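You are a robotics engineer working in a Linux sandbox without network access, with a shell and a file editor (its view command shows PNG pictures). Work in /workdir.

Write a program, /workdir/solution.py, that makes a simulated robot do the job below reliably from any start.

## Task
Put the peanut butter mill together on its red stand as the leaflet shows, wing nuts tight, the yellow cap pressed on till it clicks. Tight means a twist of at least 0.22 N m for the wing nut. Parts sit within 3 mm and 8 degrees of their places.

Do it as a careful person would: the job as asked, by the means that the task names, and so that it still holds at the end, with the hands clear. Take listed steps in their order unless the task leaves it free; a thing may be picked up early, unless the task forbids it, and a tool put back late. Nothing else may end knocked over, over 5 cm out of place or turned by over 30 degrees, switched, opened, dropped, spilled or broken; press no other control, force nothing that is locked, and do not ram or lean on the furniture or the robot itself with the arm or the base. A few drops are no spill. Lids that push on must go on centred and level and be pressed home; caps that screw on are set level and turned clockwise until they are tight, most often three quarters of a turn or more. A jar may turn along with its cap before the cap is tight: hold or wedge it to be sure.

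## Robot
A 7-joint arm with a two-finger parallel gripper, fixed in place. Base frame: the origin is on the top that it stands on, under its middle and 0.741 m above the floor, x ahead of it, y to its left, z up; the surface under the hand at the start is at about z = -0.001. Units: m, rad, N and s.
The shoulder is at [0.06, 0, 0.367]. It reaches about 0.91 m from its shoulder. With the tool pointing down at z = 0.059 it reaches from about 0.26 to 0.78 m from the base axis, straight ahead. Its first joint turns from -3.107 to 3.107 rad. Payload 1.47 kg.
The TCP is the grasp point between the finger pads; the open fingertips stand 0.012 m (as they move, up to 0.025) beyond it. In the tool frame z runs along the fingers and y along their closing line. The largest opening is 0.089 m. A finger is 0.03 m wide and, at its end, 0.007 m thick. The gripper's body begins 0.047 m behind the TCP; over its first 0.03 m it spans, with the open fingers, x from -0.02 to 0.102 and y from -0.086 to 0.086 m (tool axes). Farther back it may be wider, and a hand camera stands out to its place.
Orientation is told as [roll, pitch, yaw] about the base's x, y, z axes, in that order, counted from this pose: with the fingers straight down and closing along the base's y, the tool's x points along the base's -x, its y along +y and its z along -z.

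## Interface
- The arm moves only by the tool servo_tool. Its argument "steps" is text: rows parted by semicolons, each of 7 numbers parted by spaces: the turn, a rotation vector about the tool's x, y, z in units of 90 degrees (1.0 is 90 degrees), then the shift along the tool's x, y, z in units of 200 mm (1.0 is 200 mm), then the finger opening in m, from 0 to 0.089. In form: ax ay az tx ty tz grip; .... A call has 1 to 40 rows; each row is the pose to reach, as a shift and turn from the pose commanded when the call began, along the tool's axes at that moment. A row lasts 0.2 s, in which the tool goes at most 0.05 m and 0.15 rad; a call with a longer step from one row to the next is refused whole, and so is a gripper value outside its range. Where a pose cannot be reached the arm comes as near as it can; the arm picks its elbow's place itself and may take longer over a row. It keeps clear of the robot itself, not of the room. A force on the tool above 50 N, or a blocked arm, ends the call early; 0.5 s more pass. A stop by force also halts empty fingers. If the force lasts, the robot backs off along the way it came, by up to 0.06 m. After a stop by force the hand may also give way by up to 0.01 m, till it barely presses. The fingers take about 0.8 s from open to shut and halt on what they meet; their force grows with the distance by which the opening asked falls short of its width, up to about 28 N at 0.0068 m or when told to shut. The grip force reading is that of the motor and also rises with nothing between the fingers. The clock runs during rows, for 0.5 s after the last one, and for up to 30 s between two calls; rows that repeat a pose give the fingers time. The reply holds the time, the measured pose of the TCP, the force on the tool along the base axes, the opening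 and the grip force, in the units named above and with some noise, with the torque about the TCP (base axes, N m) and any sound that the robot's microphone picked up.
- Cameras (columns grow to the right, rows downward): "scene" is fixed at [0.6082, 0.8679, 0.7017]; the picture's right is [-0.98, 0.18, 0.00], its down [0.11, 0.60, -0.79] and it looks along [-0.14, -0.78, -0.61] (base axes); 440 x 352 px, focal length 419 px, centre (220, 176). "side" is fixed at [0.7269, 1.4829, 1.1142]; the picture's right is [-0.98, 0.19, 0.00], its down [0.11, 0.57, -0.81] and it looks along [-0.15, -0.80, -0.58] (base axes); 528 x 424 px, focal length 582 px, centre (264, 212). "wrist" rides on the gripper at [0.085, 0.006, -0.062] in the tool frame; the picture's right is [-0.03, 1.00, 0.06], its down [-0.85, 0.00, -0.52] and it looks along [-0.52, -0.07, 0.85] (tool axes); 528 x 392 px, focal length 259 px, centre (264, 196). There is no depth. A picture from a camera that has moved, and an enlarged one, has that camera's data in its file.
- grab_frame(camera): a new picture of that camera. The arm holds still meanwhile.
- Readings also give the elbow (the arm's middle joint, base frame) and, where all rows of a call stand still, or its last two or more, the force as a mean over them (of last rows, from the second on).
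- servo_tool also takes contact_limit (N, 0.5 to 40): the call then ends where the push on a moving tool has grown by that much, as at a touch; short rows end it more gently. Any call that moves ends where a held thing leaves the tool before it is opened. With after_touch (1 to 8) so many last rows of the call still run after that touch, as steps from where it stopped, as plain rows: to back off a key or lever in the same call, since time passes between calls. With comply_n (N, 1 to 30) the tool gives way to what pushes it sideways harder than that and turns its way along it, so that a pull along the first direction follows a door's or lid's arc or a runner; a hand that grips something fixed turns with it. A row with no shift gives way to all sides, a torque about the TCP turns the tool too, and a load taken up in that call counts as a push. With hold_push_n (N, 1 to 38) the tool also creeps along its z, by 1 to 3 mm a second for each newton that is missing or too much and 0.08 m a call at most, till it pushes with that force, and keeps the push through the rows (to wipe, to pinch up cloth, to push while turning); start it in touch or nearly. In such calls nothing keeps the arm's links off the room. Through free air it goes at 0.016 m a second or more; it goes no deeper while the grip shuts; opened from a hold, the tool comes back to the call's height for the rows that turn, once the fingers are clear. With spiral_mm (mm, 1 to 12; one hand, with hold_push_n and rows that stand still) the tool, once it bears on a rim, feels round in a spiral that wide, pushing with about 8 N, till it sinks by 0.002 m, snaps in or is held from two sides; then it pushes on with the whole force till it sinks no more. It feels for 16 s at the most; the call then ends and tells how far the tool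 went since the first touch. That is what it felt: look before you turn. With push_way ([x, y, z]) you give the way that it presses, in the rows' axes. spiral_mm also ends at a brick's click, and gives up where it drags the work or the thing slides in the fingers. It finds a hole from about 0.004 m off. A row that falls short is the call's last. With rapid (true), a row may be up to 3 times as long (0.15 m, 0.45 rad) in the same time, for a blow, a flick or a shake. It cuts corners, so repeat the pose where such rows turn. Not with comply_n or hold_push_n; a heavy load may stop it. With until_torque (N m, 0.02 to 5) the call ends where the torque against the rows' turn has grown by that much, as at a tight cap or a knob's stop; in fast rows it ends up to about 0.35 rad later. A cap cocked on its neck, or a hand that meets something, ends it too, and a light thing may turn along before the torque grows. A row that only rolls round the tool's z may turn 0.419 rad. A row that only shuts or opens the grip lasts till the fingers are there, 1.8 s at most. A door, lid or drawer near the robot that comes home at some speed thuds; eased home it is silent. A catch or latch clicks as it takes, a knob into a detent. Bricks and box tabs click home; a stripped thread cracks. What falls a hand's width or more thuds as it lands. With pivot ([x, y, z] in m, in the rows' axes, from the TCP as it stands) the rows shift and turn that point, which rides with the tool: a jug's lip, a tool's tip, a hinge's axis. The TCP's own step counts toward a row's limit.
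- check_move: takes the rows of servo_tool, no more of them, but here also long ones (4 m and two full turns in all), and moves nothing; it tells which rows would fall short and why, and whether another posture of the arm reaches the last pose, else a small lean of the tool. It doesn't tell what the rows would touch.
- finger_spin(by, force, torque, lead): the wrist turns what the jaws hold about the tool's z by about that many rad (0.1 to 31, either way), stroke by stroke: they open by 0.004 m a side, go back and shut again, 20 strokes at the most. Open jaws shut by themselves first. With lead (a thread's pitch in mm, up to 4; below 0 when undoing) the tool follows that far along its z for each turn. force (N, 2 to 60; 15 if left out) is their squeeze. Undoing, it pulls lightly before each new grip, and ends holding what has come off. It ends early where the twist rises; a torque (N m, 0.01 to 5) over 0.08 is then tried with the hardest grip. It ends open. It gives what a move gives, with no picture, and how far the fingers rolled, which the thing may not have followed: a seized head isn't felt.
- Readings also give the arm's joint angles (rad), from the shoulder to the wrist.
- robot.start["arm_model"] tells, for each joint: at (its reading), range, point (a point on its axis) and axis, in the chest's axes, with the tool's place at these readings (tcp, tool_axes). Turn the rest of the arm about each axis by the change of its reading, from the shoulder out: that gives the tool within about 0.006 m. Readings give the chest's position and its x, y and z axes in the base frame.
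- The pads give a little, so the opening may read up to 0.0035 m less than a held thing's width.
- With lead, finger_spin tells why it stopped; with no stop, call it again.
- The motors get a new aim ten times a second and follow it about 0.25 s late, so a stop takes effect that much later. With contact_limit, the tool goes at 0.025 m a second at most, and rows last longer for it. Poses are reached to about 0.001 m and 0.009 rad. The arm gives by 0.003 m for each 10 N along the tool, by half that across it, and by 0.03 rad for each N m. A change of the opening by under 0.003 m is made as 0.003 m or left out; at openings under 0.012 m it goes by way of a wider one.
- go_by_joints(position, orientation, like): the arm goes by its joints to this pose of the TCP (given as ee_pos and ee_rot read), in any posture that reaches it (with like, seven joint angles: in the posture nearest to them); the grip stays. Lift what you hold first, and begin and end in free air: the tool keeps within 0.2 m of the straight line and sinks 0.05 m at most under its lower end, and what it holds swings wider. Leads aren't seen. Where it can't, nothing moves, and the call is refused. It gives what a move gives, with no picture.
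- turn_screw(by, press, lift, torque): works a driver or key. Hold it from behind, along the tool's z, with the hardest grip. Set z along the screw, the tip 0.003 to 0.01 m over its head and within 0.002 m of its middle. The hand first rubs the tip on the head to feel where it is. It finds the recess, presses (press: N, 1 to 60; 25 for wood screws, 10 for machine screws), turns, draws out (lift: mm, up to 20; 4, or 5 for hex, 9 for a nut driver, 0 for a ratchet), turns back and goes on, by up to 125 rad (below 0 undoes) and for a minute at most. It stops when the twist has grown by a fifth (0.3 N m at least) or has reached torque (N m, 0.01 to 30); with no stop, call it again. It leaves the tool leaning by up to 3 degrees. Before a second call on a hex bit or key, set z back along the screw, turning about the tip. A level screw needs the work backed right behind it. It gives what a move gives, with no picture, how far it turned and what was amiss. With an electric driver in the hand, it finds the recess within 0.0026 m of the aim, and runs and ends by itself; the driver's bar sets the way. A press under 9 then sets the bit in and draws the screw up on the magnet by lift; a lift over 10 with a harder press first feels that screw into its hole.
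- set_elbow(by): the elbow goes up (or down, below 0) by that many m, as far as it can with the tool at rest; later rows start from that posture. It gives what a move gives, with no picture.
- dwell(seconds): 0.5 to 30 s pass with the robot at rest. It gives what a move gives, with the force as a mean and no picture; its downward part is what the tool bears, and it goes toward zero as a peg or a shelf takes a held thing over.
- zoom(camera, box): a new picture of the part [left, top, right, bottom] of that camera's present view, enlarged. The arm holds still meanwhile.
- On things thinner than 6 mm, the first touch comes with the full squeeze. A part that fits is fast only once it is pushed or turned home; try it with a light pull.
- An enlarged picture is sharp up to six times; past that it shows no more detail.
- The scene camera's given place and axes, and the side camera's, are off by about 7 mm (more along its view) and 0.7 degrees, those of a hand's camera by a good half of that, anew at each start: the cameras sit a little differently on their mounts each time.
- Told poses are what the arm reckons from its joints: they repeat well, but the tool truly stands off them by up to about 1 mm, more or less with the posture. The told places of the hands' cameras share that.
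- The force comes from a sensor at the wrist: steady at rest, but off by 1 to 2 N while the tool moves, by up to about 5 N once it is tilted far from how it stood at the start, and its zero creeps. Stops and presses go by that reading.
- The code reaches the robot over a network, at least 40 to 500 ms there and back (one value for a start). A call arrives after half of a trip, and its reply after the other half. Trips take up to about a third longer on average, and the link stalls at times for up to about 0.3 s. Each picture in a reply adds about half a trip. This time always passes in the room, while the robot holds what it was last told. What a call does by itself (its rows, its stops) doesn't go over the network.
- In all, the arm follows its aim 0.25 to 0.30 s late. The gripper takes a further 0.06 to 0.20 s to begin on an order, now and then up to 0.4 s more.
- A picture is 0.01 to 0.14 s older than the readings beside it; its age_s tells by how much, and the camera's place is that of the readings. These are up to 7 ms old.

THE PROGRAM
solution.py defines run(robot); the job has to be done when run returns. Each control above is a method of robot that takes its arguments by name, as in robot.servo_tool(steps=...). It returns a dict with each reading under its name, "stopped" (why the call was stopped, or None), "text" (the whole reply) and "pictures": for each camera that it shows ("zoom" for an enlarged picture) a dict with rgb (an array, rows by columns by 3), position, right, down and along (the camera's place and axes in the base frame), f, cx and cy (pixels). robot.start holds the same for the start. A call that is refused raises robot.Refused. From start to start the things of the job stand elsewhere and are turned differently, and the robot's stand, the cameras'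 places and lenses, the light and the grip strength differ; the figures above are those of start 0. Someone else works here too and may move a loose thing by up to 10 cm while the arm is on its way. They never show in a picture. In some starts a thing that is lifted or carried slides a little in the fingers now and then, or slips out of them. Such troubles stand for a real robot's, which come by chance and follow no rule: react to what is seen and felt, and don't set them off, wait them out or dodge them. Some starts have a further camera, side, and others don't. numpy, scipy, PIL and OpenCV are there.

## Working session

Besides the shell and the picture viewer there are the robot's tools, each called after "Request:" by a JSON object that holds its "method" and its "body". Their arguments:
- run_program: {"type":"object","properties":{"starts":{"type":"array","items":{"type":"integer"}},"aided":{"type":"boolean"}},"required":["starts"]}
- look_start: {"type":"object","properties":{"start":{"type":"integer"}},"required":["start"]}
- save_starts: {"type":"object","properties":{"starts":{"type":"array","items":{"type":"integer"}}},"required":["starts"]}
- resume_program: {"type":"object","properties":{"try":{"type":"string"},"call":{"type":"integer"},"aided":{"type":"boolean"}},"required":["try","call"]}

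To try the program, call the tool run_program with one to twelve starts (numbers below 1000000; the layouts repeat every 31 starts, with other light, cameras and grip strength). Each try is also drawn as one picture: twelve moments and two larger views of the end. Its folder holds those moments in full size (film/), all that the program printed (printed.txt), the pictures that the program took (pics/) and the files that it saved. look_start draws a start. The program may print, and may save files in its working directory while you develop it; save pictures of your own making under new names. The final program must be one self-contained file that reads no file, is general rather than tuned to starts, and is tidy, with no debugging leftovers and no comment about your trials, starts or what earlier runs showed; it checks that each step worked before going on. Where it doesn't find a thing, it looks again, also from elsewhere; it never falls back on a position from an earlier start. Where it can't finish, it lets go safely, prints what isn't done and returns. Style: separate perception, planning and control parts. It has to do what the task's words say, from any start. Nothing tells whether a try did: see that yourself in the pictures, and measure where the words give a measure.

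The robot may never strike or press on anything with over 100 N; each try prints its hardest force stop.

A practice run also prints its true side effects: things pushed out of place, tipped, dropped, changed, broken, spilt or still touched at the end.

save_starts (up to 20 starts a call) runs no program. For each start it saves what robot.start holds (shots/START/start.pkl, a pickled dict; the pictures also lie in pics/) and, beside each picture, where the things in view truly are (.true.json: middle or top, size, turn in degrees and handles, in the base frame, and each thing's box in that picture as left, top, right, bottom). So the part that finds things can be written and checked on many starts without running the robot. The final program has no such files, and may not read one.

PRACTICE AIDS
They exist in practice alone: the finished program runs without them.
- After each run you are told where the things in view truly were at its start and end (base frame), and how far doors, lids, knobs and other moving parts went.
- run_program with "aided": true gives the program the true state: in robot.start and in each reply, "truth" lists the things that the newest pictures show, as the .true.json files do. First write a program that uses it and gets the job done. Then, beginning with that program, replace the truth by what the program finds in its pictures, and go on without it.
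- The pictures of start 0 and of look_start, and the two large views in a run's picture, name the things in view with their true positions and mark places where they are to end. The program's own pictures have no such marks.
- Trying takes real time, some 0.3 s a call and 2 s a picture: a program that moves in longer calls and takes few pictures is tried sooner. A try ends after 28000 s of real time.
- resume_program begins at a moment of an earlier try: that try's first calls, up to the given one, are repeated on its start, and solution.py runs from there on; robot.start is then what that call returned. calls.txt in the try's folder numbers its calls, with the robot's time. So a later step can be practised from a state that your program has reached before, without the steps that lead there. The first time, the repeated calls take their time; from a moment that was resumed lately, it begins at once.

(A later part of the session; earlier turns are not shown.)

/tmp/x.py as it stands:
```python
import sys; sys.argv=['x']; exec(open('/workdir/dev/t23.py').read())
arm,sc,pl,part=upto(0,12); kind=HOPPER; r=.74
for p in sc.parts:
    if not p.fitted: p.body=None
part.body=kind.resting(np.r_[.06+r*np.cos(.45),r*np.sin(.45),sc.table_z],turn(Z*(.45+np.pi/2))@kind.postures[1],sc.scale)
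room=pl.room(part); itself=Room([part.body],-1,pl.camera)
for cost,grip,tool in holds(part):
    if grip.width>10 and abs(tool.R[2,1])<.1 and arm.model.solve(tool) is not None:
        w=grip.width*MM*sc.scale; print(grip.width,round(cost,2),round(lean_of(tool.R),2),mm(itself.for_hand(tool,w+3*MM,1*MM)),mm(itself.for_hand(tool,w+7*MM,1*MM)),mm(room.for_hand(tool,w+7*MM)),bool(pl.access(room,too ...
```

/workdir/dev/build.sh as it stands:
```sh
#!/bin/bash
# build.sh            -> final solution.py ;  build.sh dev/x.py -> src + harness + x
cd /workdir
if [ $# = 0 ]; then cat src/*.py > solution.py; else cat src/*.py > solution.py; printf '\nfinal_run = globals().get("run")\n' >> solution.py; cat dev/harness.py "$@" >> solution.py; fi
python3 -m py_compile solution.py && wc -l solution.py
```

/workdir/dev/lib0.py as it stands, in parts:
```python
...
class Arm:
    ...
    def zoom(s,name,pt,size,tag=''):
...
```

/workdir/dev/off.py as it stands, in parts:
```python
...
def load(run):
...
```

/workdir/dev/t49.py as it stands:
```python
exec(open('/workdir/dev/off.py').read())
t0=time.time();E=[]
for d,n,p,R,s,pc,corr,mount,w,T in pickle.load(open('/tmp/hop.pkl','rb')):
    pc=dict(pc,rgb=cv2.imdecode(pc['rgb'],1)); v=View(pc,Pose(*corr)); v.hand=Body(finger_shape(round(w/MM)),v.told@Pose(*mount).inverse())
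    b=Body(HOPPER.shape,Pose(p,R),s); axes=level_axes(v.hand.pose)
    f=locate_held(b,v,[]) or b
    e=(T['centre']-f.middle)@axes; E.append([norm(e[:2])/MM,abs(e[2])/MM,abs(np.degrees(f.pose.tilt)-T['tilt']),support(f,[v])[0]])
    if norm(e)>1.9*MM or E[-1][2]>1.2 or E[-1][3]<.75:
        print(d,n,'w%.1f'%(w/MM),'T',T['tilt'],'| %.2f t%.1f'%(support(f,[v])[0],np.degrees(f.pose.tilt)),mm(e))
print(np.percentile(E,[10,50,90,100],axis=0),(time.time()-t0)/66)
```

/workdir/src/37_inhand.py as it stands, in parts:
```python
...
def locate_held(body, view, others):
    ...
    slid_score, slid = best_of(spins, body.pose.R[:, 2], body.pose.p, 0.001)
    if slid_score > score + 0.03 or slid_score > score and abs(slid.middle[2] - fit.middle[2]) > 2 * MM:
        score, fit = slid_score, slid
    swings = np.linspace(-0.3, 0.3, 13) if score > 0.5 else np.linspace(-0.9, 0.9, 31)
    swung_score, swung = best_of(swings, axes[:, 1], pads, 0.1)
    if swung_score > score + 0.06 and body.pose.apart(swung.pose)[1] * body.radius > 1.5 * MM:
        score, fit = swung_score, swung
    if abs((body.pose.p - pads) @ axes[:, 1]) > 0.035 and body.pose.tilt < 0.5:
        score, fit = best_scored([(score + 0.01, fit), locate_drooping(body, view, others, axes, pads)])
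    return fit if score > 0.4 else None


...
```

```bash
cd /workdir && sed -i 's/best_scored(\[(score + 0.01, fit), locate_drooping/best_scored([(score, fit), locate_drooping/' src/37_inhand.py && python dev/t49.py | tail -4; sed -n 62,374p src/52_grasp.py
```

```text
[[0.26 0.09 0.1  0.8 ]
 [0.7  0.37 0.3  0.87]
 [1.42 1.05 0.91 0.91]
 [1.74 2.12 3.39 0.93]] 1.5641612103491118

    def holds(self, body, axes, ground_z):
        """For each offset that holds firmly enough: the tool's best pose with these axes, and its cost."""
        across = unit(-axes[:, 1] @ body.pose.R * [1, 1, 0])
        middle = self.x * X + self.aside * across
        lines = np.array([[body.point(*(middle + side * across + z * Z))
                           for z in self.top + spaced(6, 1) * (self.low - self.top)]
                          for side in (-self.width / 2, self.width / 2)])
        lines[..., 2] = np.maximum(lines[..., 2], ground_z + 3.55 * MM)
        tips = lines[:, 0].mean(0) - PAD_SPOTS @ axes.T
        corners = tips[:, None] + PAD_HALF * np.outer((-1, 1), axes[:, 0])
        clear = (corners[..., 2] > ground_z + (1.5 + abs(axes[2, 1]) * (self.width / 2 + 12)) * MM).all(1)
        if axes[:, 2] @ body.pose.R[:, 2] < -0.3:
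            clear &= (body.pose.local(corners)[..., 2] > (self.floor or self.low) * body.scale * MM).all(1)
        on_pads = (lines - tips[:, None, None]) @ axes
        inside = np.minimum(PAD_HALF - np.abs(on_pads[..., 0]), -on_pads[..., 2])
        firmness = np.clip(inside / (3 * MM), 0, 1).mean(2).min(1) * clear
        merit = firmness + 2 * PAD_SPOTS[:, 2] + 20 * np.minimum(inside, 6 * MM).mean((1, 2))
        choices = {(merit - 8 * np.abs(on_pads[..., 0].mean((1, 2)) - offset * MM)).argmax(): offset
                   for offset in self.offsets[::-1]}
        for best, offset in choices.items():
            if firmness[best] > 0.15:
                yield (Pose(tips[best] - fingertip(self.width * body.scale * MM) * axes[:, 2], axes),
                       self.cost + 2 * (1 - firmness[best]) + 0.06 * abs(offset))


ACROSS, NO_LEAN = (np.pi / 2, -np.pi / 2), (9, 9)
GRIPS = {
    BUSH: [Grip(32, 23.4, 30.7), Grip(32, 21.7, 30.7, floor=2, leans=NO_LEAN), Grip(20, 1, 8, leans=NO_LEAN)],
    RING: [Grip(32, 1.5, 8)],
    SPINDLE: [Grip(12, 105, 130, floor=95, yaws=tuple(circle(6) + HEX / 2), leans=(-0.5, 1.2)),
              Grip(12, 70, 90, floor=60, yaws=ACROSS, leans=(0.6, 1.3), cost=1.5)],
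    PLATE: [Grip(28, 10.5, 21.2)],
    WORM: [Grip(21, 46, 66, floor=42), Grip(33, 12, 34, floor=4, leans=NO_LEAN, cost=2.0)],
    SPACER: [Grip(18, 6, 17.9, floor=2.5)],
    UPPER: [Grip(52, 11, 25.4)],
    SPRING: [Grip(15.7, 3, 15.7, floor=2)],
    NUT: [Grip(38, 12.6, 20.3, floor=-12, yaws=ACROSS, leans=(-1.4, 1.6)),
          Grip(17, 3, 10.8, floor=1.5, yaws=(0, np.pi), cost=1.0)],
    HOPPER: [*(Grip(5.3, 48.5, 59, aside=side * 47.35, offsets=(0,)) for side in (-1, 1)),
             Grip(42.6, 0.5, 1.5, offsets=(0, 12, -12), leans=NO_LEAN)],
    CRANK: [Grip(14.6, 1.5, 7, x=38, yaws=(np.pi,)), Grip(25, 8.5, 20, cost=1.0),
            Grip(23.6, 25, 52, floor=10, x=103, leans=NO_LEAN, cost=2.0)],
    CAP: [Grip(22.9, 3, 13)],
}
ENDWAYS = Grip(21.6, 0, 0, leans=NO_LEAN, rough=True)
LEANS = (0, 0.2, -0.2, 0.4, -0.4, 0.55, -0.55, 0.67, 0.8, 0.95, 1.1)
ROLLS = (0, 0.35, -0.35, 0.7, -0.7, 1.05, -1.05)


def lump_grips(body):
    """Rough grips from all sides; the narrower the better."""
    skin, yaws = (body.skin - body.ground) / body.scale / MM, circle(24)
    across, height = skin @ towards(yaws + np.pi / 2).T, skin[:, 2].max()
    widths = np.ptp(across, axis=0)
    for yaw, width, edge in zip(yaws, widths, across.max(0)):
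        yield Grip(width, 0.3 * height, 0.6 * height, floor=1.5, aside=edge - width / 2, yaws=(yaw,), offsets=(0,),
                   leans=NO_LEAN, rough=True, cost=3 * width / widths.min() - 2)


def is_askew(part):
    """Whether it is a wing nut that lies with one wing on the table; a grip on its wings would flip it."""
    return part.kind is NUT and abs(part.body.pose.R[2, 0]) > 0.14


def holds(part):
    """The ways to hold a resting part: cost, grip and tool pose.

    The closing line is level, or else rolled about the axis of a round part that lies on its side.
    """
    ground, pose = part.body.ground, part.body.pose
    grips = [] if is_askew(part) else GRIPS[part.kind]
    if part.kind is NUT or part.body.radius < SMALL and pose.tilt > 0.3:
        grips = [*grips, *lump_grips(part.body)]
    for grip in grips:
        body = part.body.at(Pose(ground)) if grip.rough else part.body
        rolls = ROLLS if abs(body.pose.R[2, 2]) < 0.95 and grip.yaws == Grip.yaws else (0,)
        for yaw, lean in itertools.product(grip.yaws, LEANS):
            level, axis = leaning(body.pose.yaw + yaw, lean), body.pose.R[:, 2]
            for roll in rolls if abs(level[:, 1] @ axis) < 0.1 else ():
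                for tool, cost in grip.holds(body, turn(axis * roll) @ level, ground[2]):
                    yield cost + 1.5 * abs(roll), grip, tool


def resting_lean(part, tool):
    """The lean with which a hold keeps the part's posture, once its closing line is rolled level."""
    closing = tool.R[:, 1]
    level = unit(np.cross(Z, part.body.pose.R[:, 2])) if abs(closing[2]) > 0.1 else closing
    return lean_of(between(closing, level * np.sign(level @ closing)) @ tool.R)


@dataclass
class Access:
    """The tool's poses from a grasp up into free air, and the opening that there is room for."""
    path: list
    opening: float
    cost: float


@dataclass
class Transfer:
    """How a part is taken, and put where the goal is."""
    grip: Grip
    source: Access
    target: Access
    goal: Body
    cost: float


ROOMY = 6 * MM
SPARES = (16, 7)


def tightness(gap):
    """The cost of a gap that is less than roomy."""
    return 1.5 * (1 - gap / ROOMY) ** 2


def cheapest(options):
    return min(filter(None, options), key=lambda option: option.cost, default=None)


class Planner:
    """Chooses grasps and places for the parts of a scene."""

    def __init__(self, model, scene, camera):
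        self.model, self.scene, self.camera = model, scene, camera
        self.bare = Room([scene.stand], scene.table_z, camera)

    def room(self, *but):
        return Room(self.scene.bodies(*but) + [self.scene.wall], self.scene.table_z, self.camera)

    def strain(self, tool):
        """A cost for how far the wrist leans and turns."""
        twist = wrap(heading(tool.R[:, 0]) - self.model.bearing(tool.p))
        return 0.6 * abs(tool.R[2, 0]) - 0.2 * tool.R[2, 0] + 0.02 * twist ** 2

    def access(self, room, tool, openings, rises, body=None):
        """The best way to the tool's pose, or None; on its way back it first goes up by any of the rises.

        The body is what it is to grasp there.
        """
        joints = self.model.solve(tool) if room.for_hand(tool, openings[-1], 1 * MM) > 0.8 * MM else None
        if joints is None or room.for_arm(self.model.forward(joints)[1]) < 0.01:
            return None
        back, itself, found = -tool.R[:, 2], body and Room([body], -np.inf, self.camera), []
        if body and itself.for_hand(tool, openings[-1] - 4 * MM, 1 * MM) < 0:
            return None
        around = towards(heading(tool.R[:, 1]) + circle(8))
        least = tightness(room.for_hand(tool, openings[-1], ROOMY))
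        ways = (0.06 * Z, 0.02 * Z + 0.08 * back, 0.09 * unit(back * [1, 1, 0.15]),
                *(0.06 * Z + 0.03 * around[::2]), *(0.03 * Z + 0.05 * around))
        for rank, (rise, way) in enumerate(itertools.product(rises, ways)):
            path, cost = [tool, tool.shifted(rise * Z), tool.shifted(rise * Z + way)], 0.2 * np.sqrt(rank)
            if found and cheapest(found).cost < cost + least or room.for_hand(path[-1], openings[-1], 0.013) < 0.012:
                continue
            if body and any(room.for_points(body.skin[::3] + rise * Z + share * way, 4 * MM) < 3 * MM
                            for share in spaced(8, 1)):
                continue
            postures = [joints, self.model.settle(path[1], joints), self.model.solve(path[2])]
            if any(q is None or np.abs(q - joints).max() > 1.0 for q in postures):
                continue
            cost += 0.5 * max(self.model.awkwardness(q) for q in postures)
            poses = [tool] + [a.blend(b, share) for a, b in zip(path, path[1:])
                              for share in spaced(norm(b.p - a.p), 0.014)]
            for narrower, opening in enumerate(openings):
                gap = min(room.for_hand(pose, opening, ROOMY) for pose in poses)
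                if gap > 1.2 * MM and not (body and any(itself.for_hand(pose, opening, 1 * MM) < 0.5 * MM
                                                        for pose in poses)):
                    found.append(Access(path, opening, cost + 0.4 * narrower + tightness(gap)))
                    if gap > 5 * MM:
                        return cheapest(found)
        return cheapest(found)

    def transfer(self, part, options, rise=0.016, spares=SPARES):
        """A good transfer among the options (cost, grip, tool pose that takes, tool pose that lets go), or None.

        To let go, the fingers open by any of the spares (mm) and then go up by rise.
        """
        room, lifts = self.room(part), self.lifts(part)
        known, best = {}, None

        def access(body, tool, grip, margins, rises):
            key = (np.round(np.r_[tool.p, tool.R.ravel()] * 1e4).astype(int).tobytes(), grip.width, margins, rises)
            if key not in known:
                openings = np.minimum((grip.width * body.scale + np.array(margins)) * MM, FULL_OPENING)
                known[key] = self.access(room, tool, openings, rises, body)
            return known[key]

        def is_better(cost):
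            return not best or cost < best.cost - 0.1 - 0.004 * len(known)

        options = [(cost + self.strain(tool) + self.strain(end), grip, tool, end) for cost, grip, tool, end in options]
        for cost, grip, tool, end in sorted(options, key=lambda option: option[0]):
            source = is_better(cost) and access(part.body, tool, grip, SPARES, lifts)
            if source and is_better(cost + source.cost):
                goal = part.body.at(end @ tool.inverse() @ part.body.pose)
                if target := access(goal, end, grip, spares, (rise,)):
                    best = cheapest([best, Transfer(grip, source, target, goal, cost + source.cost + target.cost)])
        return best

    def lifts(self, part):
        """By how much a part may rise before it moves aside: enough to come off what it is threaded on."""
        stand, foot = self.scene.stand, part.body.pose.p
        for step in STEPS:
            mouth = stand.point(step.x, 0, step.entry)
            if step.kind is part.kind and norm((mouth - foot)[:2]) < 0.015:
                return (max(mouth[2] - foot[2], 0) + 0.01,)
        return (0.045,) if part.kind is SPINDLE and part.body.pose.tilt < 0.3 else (0.01, 0.003, 0.022)

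    def seat(self, step):
        """The step's part as it sits in the end."""
        stand, spindle = self.scene.stand, self.scene.of_kind(SPINDLE)[0].body
        yaw = stand.pose.yaw
        if step.kind in KEYED:
            yaw += wrap(spindle.pose.yaw - yaw, HEX)
        return Body(step.kind.shape, Pose(stand.point(step.x, 0, step.seat), turn(Z * yaw)), stand.scale)

    def to_seat(self, part, step):
        """A transfer that takes the part straight to its seat, or None."""
        seat, options = self.seat(step), []
        count = round(2 * np.pi / step.kind.period) if step.kind.period and step.kind is not NUT else 24
        goals = [seat.pose.turned(Z * yaw) for yaw in circle(count)]
        for cost, grip, tool in holds(part) if part.body.pose.tilt < 1.8 else ():
            hold = part.body.pose.inverse() @ tool
            if grip.leans[0] <= lean_of(hold.R) <= grip.leans[1]:
                options += [(cost, grip, tool, goal @ hold) for goal in goals]
        return self.transfer(part, options, step.rise * seat.scale + 0.016, SPARES[1:])

    def free_spots(self, part):
        """Roomy places on the table within easy reach, the best first."""
        scene = self.scene
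        chart = Chart(scene.stand.pose.p, 0.45, 0.015)
        places = chart.points(np.dstack(np.meshgrid(*[np.arange(chart.count)] * 2)))
        things = np.vstack([body.skin[::4, :2] for body in scene.bodies(part)])
        sides = unit(np.roll(scene.corners, -1, 0) - scene.corners)
        inward = np.cross(Z, sides) * np.sign(np.cross(sides[0], sides[1])[2])
        inside = ((places[..., None, :] - scene.corners) * inward).sum(-1).min(-1)
        merit = (np.minimum(cKDTree(things).query(places[..., :2])[0], 0.13)
                 - 0.2 * np.abs(self.model.span(places) - 0.47) - 0.05 * norm(places - part.body.middle))
        usable = ((inside > 0.12) & (np.abs(self.model.span(places) - 0.47) < 0.17)
                  & (scene.wall.pose.local(places)[..., 1] < -0.08))
        return list(itertools.islice(chart.peaks(np.where(usable, merit, -1), 0.08, -0.5), 3))

    def releases(self, part, hold, lean, spot):
        """Options that end a hold with that lean, as low over a spot as the part and the hand can go."""
        cost, grip, tool = hold
        grasp = part.body.pose.inverse() @ tool
        if -0.95 < lean < 1.58:
            rotation = leaning(self.model.bearing(spot), lean) @ grasp.R.T
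            end = part.kind.resting(spot, rotation, part.body.scale).pose @ grasp
            drop = max(0.0, 1.4 * MM - self.bare.over_table(end, grip.width * part.body.scale * MM).min())
            for yaw in circle(12) if drop < 8 * MM else ():
                yield cost + 100 * drop, grip, tool, end.shifted(drop * Z).turned(Z * yaw, spot)

    def righting(self, part, ways, spot):
        """A transfer that tips the part into a more upright posture, or near enough to fall into it."""
        tilts = {round(Pose(R=posture).tilt, 3) for posture in part.kind.postures}
        tilts, options = [tilt for tilt in tilts if tilt < part.body.pose.tilt - 0.3], []
        for (cost, grip, tool), tilt, short, side in itertools.product(ways, tilts, (0, 0.2, 0.42), (1, -1)):
            if not grip.rough:
                lean = wrap(lean_of(part.body.pose.R.T @ tool.R) + side * (tilt + short))
                options += self.releases(part, (cost + 0.6 * tilt + 2 * short, grip, tool), lean, spot)
        return self.transfer(part, options)

    def tipping(self, part, ways, spot):
        """A transfer that stands a wing nut on the end of its lower wing, from where it tips on to its foot."""
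        if not is_askew(part):
            return None
        wings = part.body.pose.R[:, 0]
        axes = leaning(heading(wings * wings[2]), -0.04)
        tool = Pose(part.body.ground + 1.5 * MM * Z - fingertip(ENDWAYS.width * MM) * axes[:, 2], axes)
        return self.transfer(part, self.releases(part, (0, ENDWAYS, tool), 1.16, spot), spares=(70,))

    def moving(self, part, ways, spot):
        """A transfer that keeps the part's posture; if it lies, its top ends pointing away from the robot."""
        axis, outward = part.body.pose.R[:, 2], towards(self.model.bearing(spot))
        options = [option for hold in ways for option in self.releases(part, hold, resting_lean(part, hold[2]), spot)]
        return self.transfer(part, [(cost, grip, tool, end) for cost, grip, tool, end in options
                                    if outward @ end.R @ tool.R.T @ axis > 0.9 * norm(axis[:2]) - 0.2])

    def to_table(self, part):
        """A transfer that leaves the part more upright, or else where it is easier to take; or None."""
        ways = list(holds(part))
        plans = (plan(part, ways, spot) for plan, spot in itertools.product(
            (self.tipping, self.righting, self.moving), self.free_spots(part)))
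        return next(filter(None, plans), None)

    def aside(self, part, plan):
        """The transfer of a held part, changed to end on a free spot or else where it began."""
        room, tool = self.room(part), plan.source.path[0]
        leans = [lean_of(part.body.pose.R.T @ tool.R)] * (not plan.grip.rough) + [resting_lean(part, tool)]
        for lean, spot in itertools.product(leans, self.free_spots(part) if part.kind is not SPINDLE else ()):
            ends = [end for *_, end in self.releases(part, (0, plan.grip, tool), lean, spot)]
            for end in sorted(ends, key=self.strain):
                goal = part.body.at(end @ tool.inverse() @ part.body.pose)
                if access := self.access(room, end, [plan.target.opening], [0.016], goal):
                    return replace(plan, target=access, goal=goal)
        return replace(plan, target=plan.source, goal=part.body)

    def neighbours(self, part):
        """The loose parts that may be in the hand's way to this one, the nearest first."""
        gaps = {other: norm(other.body.skin - part.body.middle).min() for other in self.scene.parts
                if other.body and not other.fitted and other is not part and other.kind not in (BLOCK, SPINDLE)}
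        return sorted((other for other in gaps if gaps[other] < 0.1), key=gaps.get)

    def from_above(self, part, tips, yaws):
        """The best way for shut, upright fingers to that point on a fitted part, or None."""
        room = self.room(part)
        ways = [self.access(room, Pose(tips + fingertip(0) * Z, leaning(yaw)), [0.0], [0.008]) for yaw in yaws]
        return cheapest(way and replace(way, cost=way.cost + self.strain(way.path[0])) for way in ways)
```

```bash
cd /workdir && cat > dev/zm.py <<'EOF'
import sys,glob,json,os,cv2,numpy as np
d=sys.argv[1]; a,b=int(sys.argv[2]),int(sys.argv[3]); fmin=float(sys.argv[4]) if len(sys.argv)>4 else 0
T=[]
for f in sorted(glob.glob(d+'/pics/*zoom.json'),key=lambda f:int(os.path.basename(f).split('_')[0])):
    n=int(os.path.basename(f).split('_')[0]); j=json.load(open(f))
    if a<=n<=b and (j['position'][2]<0.33 or j['f']>fmin):
        im=cv2.resize(cv2.imread(f[:-4]+'png'),(220,163),interpolation=cv2.INTER_AREA); cv2.putText(im,str(n),(3,14),0,.5,(0,255,255),1); T.append(im)
T=T[-28:]
while len(T)%7: T.append(T[0]*0)
cv2.imwrite('/tmp/a.png',np.vstack([np.hstack(T[i:i+7]) for i in range(0,len(T),7)]))
EOF
python dev/zm.py runs/038_start201 480 780 700; cp /tmp/a.png /tmp/b.png; python dev/zm.py runs/039_start207 690 830 9000; python -c "
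import cv2,numpy as np
cv2.imwrite('/tmp/a.png',np.vstack([cv2.imread('/tmp/b.png'),cv2.imread('/tmp/a.png')]))"
```

```text
(no output)
```

View /tmp/a.png

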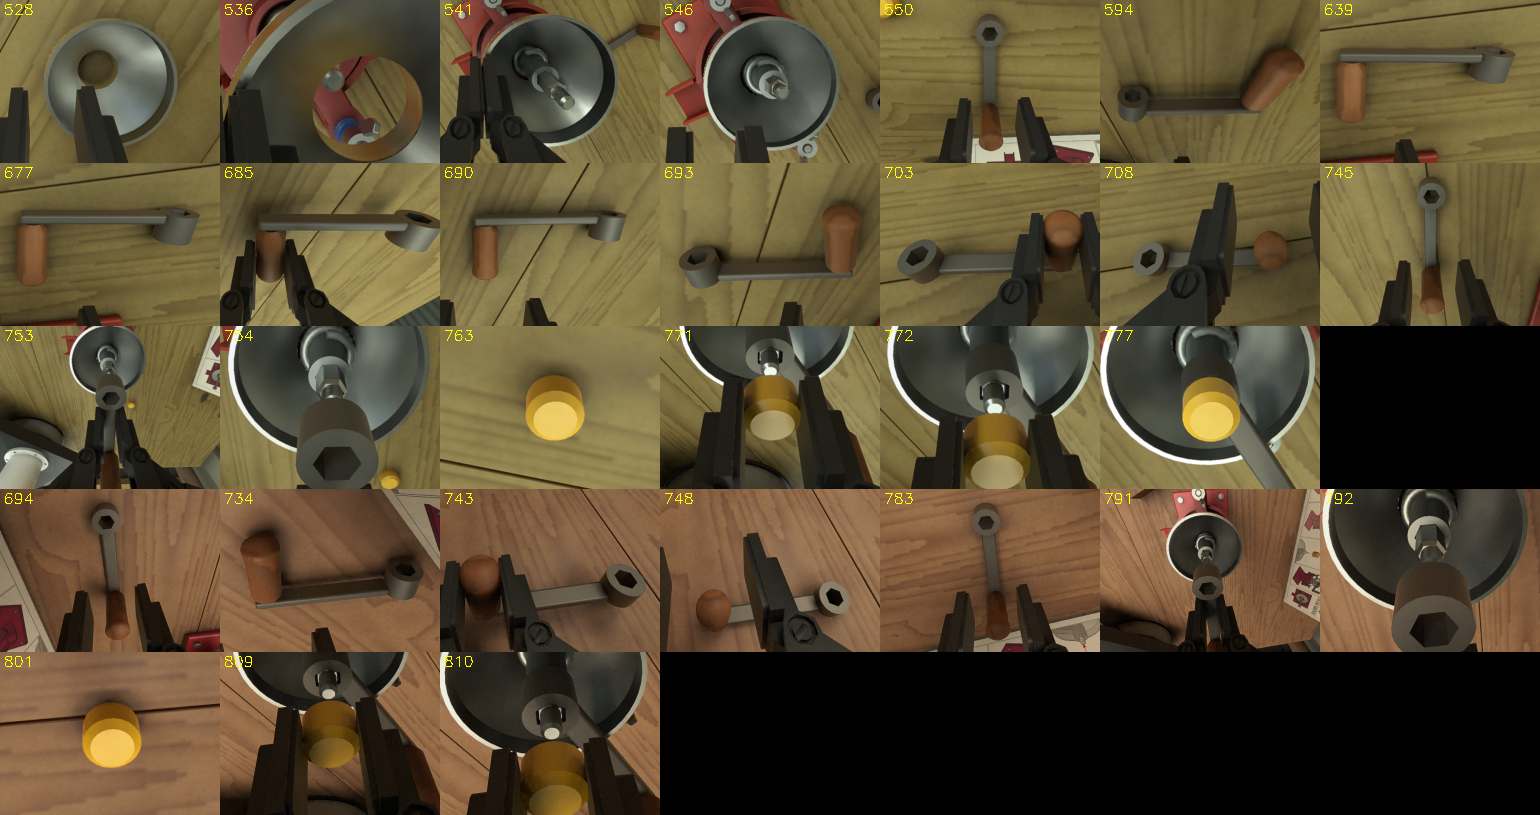

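```bash
cd /workdir && awk 'length>120' src/*.py; dev/build.sh dev/ck.py dev/e13.py
```

```text
2594 solution.py
```

Request:
{"method": "run_program", "body": {"starts": [147,150,151,152,153,154], "aided": true}}

```text
start 147: the program ran to its end; ended at 1133 s after 632 calls; force stops 0; side effects: none; picture: runs/041_start147/film.png
truly, at the start (base frame, m): brass bush middle [0.221, 0.654, 0.011], turned -109.0 degrees; white thrust ring middle [0.429, 0.426, 0.0], turned 107.0 degrees; mill spindle middle [0.251, 0.464, 0.077], turned 155.0 degrees; toothed grinding plate middle [0.134, 0.269, 0.006], turned -97.0 degrees; feed worm middle [0.415, 0.299, 0.028], turned 58.0 degrees; red upper plate middle [0.333, 0.089, 0.009], turned -95.0 degrees; black spacer middle [0.179, 0.167, 0.005], turned -23.0 degrees; blue spring middle [0.461, 0.512, 0.004], turned -111.0 degrees; black spacer middle [0.482, 0.235, 0.005], turned -27.0 degrees; blue spring middle [0.335, 0.545, 0.004], turned 7.0 degrees; steel hopper middle [0.53, 0.605, 0.024], turned 14.0 degrees; mill crank middle [0.451, -0.007, 0.025], turned 92.0 degrees; wing nut middle [0.418, 0.238, 0.004], turned 124.0 degrees; wing nut middle [0.191, 0.336, 0.004], turned -60.0 degrees; yellow end cap middle [0.176, 0.117, 0.004], turned 133.0 degrees; spindle block middle [0.251, 0.464, 0.016], turned -98.0 degrees
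truly, at the end (base frame, m): brass bush middle [0.305, 0.311, 0.053], turned -128.0 degrees; white thrust ring middle [0.305, 0.311, 0.071], turned 76.0 degrees; mill spindle middle [0.305, 0.311, 0.117], turned 147.0 degrees; toothed grinding plate middle [0.306, 0.312, 0.09], turned 147.0 degrees; feed worm middle [0.305, 0.311, 0.131], turned 87.0 degrees; red upper plate middle [0.306, 0.31, 0.102], turned 88.0 degrees; black spacer middle [0.304, 0.243, 0.081], turned -100.0 degrees; blue spring middle [0.308, 0.378, 0.106], turned -99.0 degrees; black spacer middle [0.308, 0.38, 0.081], turned 8.0 degrees; blue spring middle [0.304, 0.242, 0.106], turned -26.0 degrees; steel hopper middle [0.305, 0.31, 0.132], turned 116.0 degrees; mill crank middle [0.303, 0.261, 0.189], turned -93.0 degrees; wing nut middle [0.308, 0.379, 0.124], turned -91.0 degrees; yellow end cap middle [0.305, 0.311, 0.191], turned 11.0 degrees; spindle block middle [0.251, 0.464, 0.016], turned -98.0 degrees
[131] Setback: the toothed plate slipped out of the fingers.
[267] Setback: the upper plate slipped out of the fingers.
[532] Setback: the hopper slipped out of the fingers.
[632] The mill is put together.
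[632] calls 632 real 1362 cpu 92 sim 1132.9

start 150: the program ran to its end; ended at 1075 s after 542 calls; force stops 0; side effects: none; picture: runs/041_start150/film.png
truly, at the start (base frame, m): brass bush middle [0.676, 0.154, 0.015], turned 115.0 degrees; white thrust ring middle [0.625, 0.152, 0.004], turned -98.0 degrees; mill spindle middle [0.69, 0.385, 0.083], turned -113.0 degrees; toothed grinding plate middle [0.614, 0.523, 0.01], turned 128.0 degrees; feed worm middle [0.397, 0.418, 0.032], turned -78.0 degrees; red upper plate middle [0.377, -0.035, 0.012], turned 63.0 degrees; black spacer middle [0.451, 0.274, 0.009], turned 20.0 degrees; blue spring middle [0.643, 0.318, 0.008], turned 134.0 degrees; black spacer middle [0.305, 0.169, 0.009], turned 18.0 degrees; blue spring middle [0.286, 0.128, 0.008], turned -40.0 degrees; steel hopper middle [0.548, 0.058, 0.029], turned 95.0 degrees; mill crank middle [0.391, 0.217, 0.029], turned 59.0 degrees; wing nut middle [0.273, 0.346, 0.008], turned -52.0 degrees; wing nut middle [0.493, 0.35, 0.008], turned 112.0 degrees; yellow end cap middle [0.377, 0.297, 0.008], turned 131.0 degrees
truly, at the end (base frame, m): brass bush middle [0.483, 0.186, 0.058], turned 130.0 degrees; white thrust ring middle [0.483, 0.186, 0.077], turned -82.0 degrees; mill spindle middle [0.484, 0.186, 0.124], turned -134.0 degrees; toothed grinding plate middle [0.484, 0.186, 0.096], turned 106.0 degrees; feed worm middle [0.483, 0.186, 0.138], turned -134.0 degrees; red upper plate middle [0.483, 0.185, 0.108], turned -135.0 degrees; black spacer middle [0.434, 0.136, 0.087], turned 173.0 degrees; blue spring middle [0.434, 0.135, 0.113], turned 129.0 degrees; black spacer middle [0.533, 0.236,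 0.087], turned 17.0 degrees; blue spring middle [0.532, 0.236, 0.113], turned -83.0 degrees; steel hopper middle [0.484, 0.185, 0.139], turned 170.0 degrees; mill crank middle [0.448, 0.148, 0.197], turned -134.0 degrees; wing nut middle [0.533, 0.236, 0.131], turned -172.0 degrees; wing nut middle [0.434, 0.135, 0.131], turned 9.0 degrees; yellow end cap middle [0.484, 0.186, 0.2], turned 147.0 degrees
[118] Setback: the toothed plate slipped out of the fingers.
[542] The mill is put together.
[542] calls 542 real 1257 cpu 85 sim 1074.7

start 151: the program ran to its end; ended at 852 s after 476 calls; force stops 0; side effects: none; picture: runs/041_start151/film.png
truly, at the start (base frame, m): brass bush middle [0.332, 0.142, 0.014], turned -140.0 degrees; white thrust ring middle [0.447, 0.322, 0.003], turned 41.0 degrees; mill spindle middle [0.652, 0.265, 0.078], turned 129.0 degrees; toothed grinding plate middle [0.86, 0.175, 0.009], turned -3.0 degrees; feed worm middle [0.565, 0.183, 0.03], turned 132.0 degrees; red upper plate middle [0.225, -0.043, 0.011], turned -135.0 degrees; black spacer middle [0.59, 0.384, 0.008], turned -32.0 degrees; blue spring middle [0.52, 0.234, 0.007], turned -96.0 degrees; black spacer middle [0.436, 0.283, 0.008], turned -85.0 degrees; blue spring middle [0.246, 0.222, 0.007], turned 35.0 degrees; steel hopper middle [0.596, -0.071, 0.027], turned -66.0 degrees; mill crank middle [0.396, -0.174, 0.027], turned 6.0 degrees; wing nut middle [0.295, 0.075, 0.007], turned 105.0 degrees; wing nut middle [0.678, -0.015, 0.007], turned 166.0 degrees; yellow end cap middle [0.304, 0.197, 0.007], turned 178.0 degrees
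truly, at the end (base frame, m): brass bush middle [0.475, 0.045, 0.055], turned -153.0 degrees; white thrust ring middle [0.475, 0.045, 0.073], turned 21.0 degrees; mill spindle middle [0.475, 0.045, 0.117], turned 99.0 degrees; toothed grinding plate middle [0.475, 0.045, 0.091], turned -81.0 degrees; feed worm middle [0.475, 0.045, 0.131], turned 100.0 degrees; red upper plate middle [0.476, 0.046, 0.102], turned 40.0 degrees; black spacer middle [0.527, 0.088, 0.082], turned -39.0 degrees; black spacer middle [0.424, 0.002, 0.082], turned 122.0 degrees; steel hopper middle [0.475, 0.045, 0.131], turned -98.0 degrees; mill crank middle [0.437, 0.014, 0.187], turned -141.0 degrees; wing nut middle [0.526, 0.088, 0.124], turned -56.0 degrees; wing nut middle [0.424, 0.002, 0.124], turned 139.0 degrees; yellow end cap middle [0.474, 0.045, 0.19], turned 143.0 degrees
[475] The mill is put together.
[475] calls 475 real 1060 cpu 76 sim 852.3

start 152: the program ran to its end; ended at 1083 s after 557 calls; force stops 0; side effects: none; picture: runs/041_start152/film.png
truly, at the start (base frame, m): brass bush middle [0.387, 0.446, 0.014], turned -26.0 degrees; white thrust ring middle [0.413, -0.003, 0.003], turned -126.0 degrees; mill spindle middle [0.544, 0.408, 0.079], turned -67.0 degrees; toothed grinding plate middle [0.727, 0.385, 0.009], turned 138.0 degrees; feed worm middle [0.541, 0.142, 0.03], turned -90.0 degrees; red upper plate middle [0.34, -0.03, 0.011], turned -48.0 degrees; black spacer middle [0.488, 0.2, 0.007], turned -138.0 degrees; blue spring middle [0.253, 0.119, 0.007], turned 143.0 degrees; black spacer middle [0.179, 0.064, 0.007], turned 166.0 degrees; blue spring middle [0.313, 0.195, 0.007], turned -160.0 degrees; steel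 hopper middle [0.635, 0.258, 0.027], turned 161.0 degrees; mill crank middle [0.211, -0.177, 0.027], turned -23.0 degrees; wing nut middle [0.603, 0.105, 0.007], turned 32.0 degrees; wing nut middle [0.512, 0.052, 0.007], turned -8.0 degrees; yellow end cap middle [0.619, 0.415, 0.007], turned 61.0 degrees; spindle block middle [0.544, 0.408, 0.018], turned -129.0 degrees
truly, at the end (base frame, m): brass bush middle [0.407, 0.128, 0.055], turned -69.0 degrees; white thrust ring middle [0.407, 0.128, 0.073], turned -62.0 degrees; mill spindle middle [0.407, 0.128, 0.118], turned -72.0 degrees; toothed grinding plate middle [0.407, 0.128, 0.091], turned -132.0 degrees; feed worm middle [0.407, 0.128, 0.132], turned -72.0 degrees; red upper plate middle [0.407, 0.128, 0.103], turned -131.0 degrees; black spacer middle [0.363, 0.077, 0.083], turned -91.0 degrees; blue spring middle [0.362, 0.078, 0.107], turned -4.0 degrees; black spacer middle [0.451, 0.179, 0.083], turned -101.0 degrees; blue spring middle [0.451, 0.179, 0.107], turned 87.0 degrees; steel hopper middle [0.408, 0.128, 0.132], turned 136.0 degrees; mill crank middle [0.373, 0.091, 0.188], turned -132.0 degrees; wing nut middle [0.451, 0.179, 0.125], turned -40.0 degrees; wing nut middle [0.363, 0.077, 0.125], turned -173.0 degrees; yellow end cap middle [0.406, 0.127, 0.191], turned 50.0 degrees
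[478] Setback: the crank slipped out of the fingers.
[557] The mill is put together.
[557] calls 557 real 1278 cpu 89 sim 1082.6

start 153: the program ran to its end; ended at 1220 s after 601 calls; force stops 0; side effects: none; picture: runs/041_start153/film.png
truly, at the start (base frame, m): brass bush middle [0.647, 0.398, 0.014], turned -157.0 degrees; white thrust ring middle [0.538, 0.376, 0.002], turned 66.0 degrees; mill spindle middle [0.662, 0.269, 0.082], turned 175.0 degrees; toothed grinding plate middle [0.38, 0.217, 0.009], turned -29.0 degrees; feed worm middle [0.527, 0.044, 0.031], turned -119.0 degrees; red upper plate middle [0.393, -0.06, 0.011], turned -25.0 degrees; black spacer middle [0.421, -0.219, 0.007], turned 168.0 degrees; blue spring middle [0.209, -0.032, 0.006], turned -33.0 degrees; black spacer middle [0.331, -0.224, 0.007], turned 58.0 degrees; blue spring middle [0.277, 0.061, 0.006], turned -91.0 degrees; steel hopper middle [0.741, 0.155, 0.027], turned -117.0 degrees; mill crank middle [0.481, -0.035, 0.028], turned -39.0 degrees; wing nut middle [0.498, 0.306, 0.007], turned -148.0 degrees; wing nut middle [0.307, 0.285, 0.007], turned -122.0 degrees; yellow end cap middle [0.273, -0.023, 0.006], turned -93.0 degrees
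truly, at the end (base frame, m): brass bush middle [0.466, 0.11, 0.057], turned -33.0 degrees; white thrust ring middle [0.466, 0.11, 0.076], turned 37.0 degrees; mill spindle middle [0.466, 0.11, 0.123], turned 165.0 degrees; toothed grinding plate middle [0.466, 0.11, 0.095], turned -75.0 degrees; feed worm middle [0.466, 0.11, 0.137], turned -75.0 degrees; red upper plate middle [0.466, 0.11, 0.107], turned -135.0 degrees; black spacer middle [0.516, 0.161, 0.086], turned -117.0 degrees; black spacer middle [0.417, 0.06, 0.086], turned -13.0 degrees; steel hopper middle [0.466, 0.11, 0.138], turned -117.0 degrees; mill crank middle [0.429, 0.074, 0.197], turned -135.0 degrees; wing nut middle [0.417, 0.06, 0.13], turned 19.0 degrees; wing nut middle [0.516, 0.161, 0.13], turned -178.0 degrees; yellow end cap middle [0.466, 0.11, 0.2], turned 148.0 degrees
[67] Setback: the brass bush slipped out of the fingers.
[125] Setback: the brass bush slipped out of the fingers.
[598] The mill is put together.
[598] calls 598 real 1364 cpu 90 sim 1220.2

start 154: the program ran to its end; ended at 1072 s after 507 calls; force stops 0; side effects: none; picture: runs/041_start154/film.png
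truly, at the start (base frame, m): brass bush middle [0.258, 0.1, 0.007], turned -150.0 degrees; white thrust ring middle [0.574, 0.354, -0.004], turned -145.0 degrees; mill spindle middle [0.588, 0.232, 0.076], turned -106.0 degrees; toothed grinding plate middle [0.555, 0.081, 0.002], turned -34.0 degrees; feed worm middle [0.458, 0.294, 0.024], turned 44.0 degrees; red upper plate middle [0.23, -0.067, 0.004], turned -162.0 degrees; black spacer middle [0.28, 0.139, 0.001], turned -105.0 degrees; blue spring middle [0.311, -0.227, 0.0], turned 133.0 degrees; black spacer middle [0.175, -0.196, 0.001], turned 88.0 degrees; blue spring middle [0.468, -0.089, 0.0], turned -178.0 degrees; steel hopper middle [0.685, 0.114, 0.021], turned 53.0 degrees; mill crank middle [0.274, -0.257, 0.022], turned -41.0 degrees; wing nut middle [0.486, 0.14, 0.0], turned 31.0 degrees; wing nut middle [0.328, 0.175, 0.0], turned 140.0 degrees; yellow end cap middle [0.414, -0.141, 0.0], turned -165.0 degrees; leaflet middle [0.583, -0.31, 0.12], turned -135.0 degrees
truly, at the end (base frame, m): brass bush middle [0.416, 0.022, 0.051], turned -140.0 degrees; white thrust ring middle [0.416, 0.023, 0.07], turned 150.0 degrees; mill spindle middle [0.416, 0.023, 0.118], turned -140.0 degrees; toothed grinding plate middle [0.416, 0.023, 0.09], turned -80.0 degrees; feed worm middle [0.415, 0.023, 0.133], turned 40.0 degrees; red upper plate middle [0.416, 0.022, 0.102], turned 40.0 degrees; black spacer middle [0.36, -0.023, 0.081], turned 81.0 degrees; blue spring middle [0.36, -0.023, 0.106], turned -174.0 degrees; black spacer middle [0.471, 0.068, 0.081], turned 173.0 degrees; blue spring middle [0.47, 0.069, 0.106], turned -148.0 degrees; steel hopper middle [0.416, 0.023, 0.133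], turned 93.0 degrees; mill crank middle [0.375, -0.011, 0.193], turned -140.0 degrees; wing nut middle [0.361, -0.024, 0.125], turned -144.0 degrees; wing nut middle [0.47, 0.068, 0.125], turned 19.0 degrees; yellow end cap middle [0.415, 0.022, 0.196], turned 145.0 degrees
[507] The mill is put together.
[507] calls 507 real 1273 cpu 90 sim 1071.6
```

```bash
cd /workdir && dev/build.sh && cp -r src /tmp/src_ctx10b && python -m pyflakes solution.py 2>&1 | head; md5sum solution.py
```

```text
2455 solution.py
python3.13: No module named pyflakes
8896e288a679a537909db9dd73be1a25  solution.py
```

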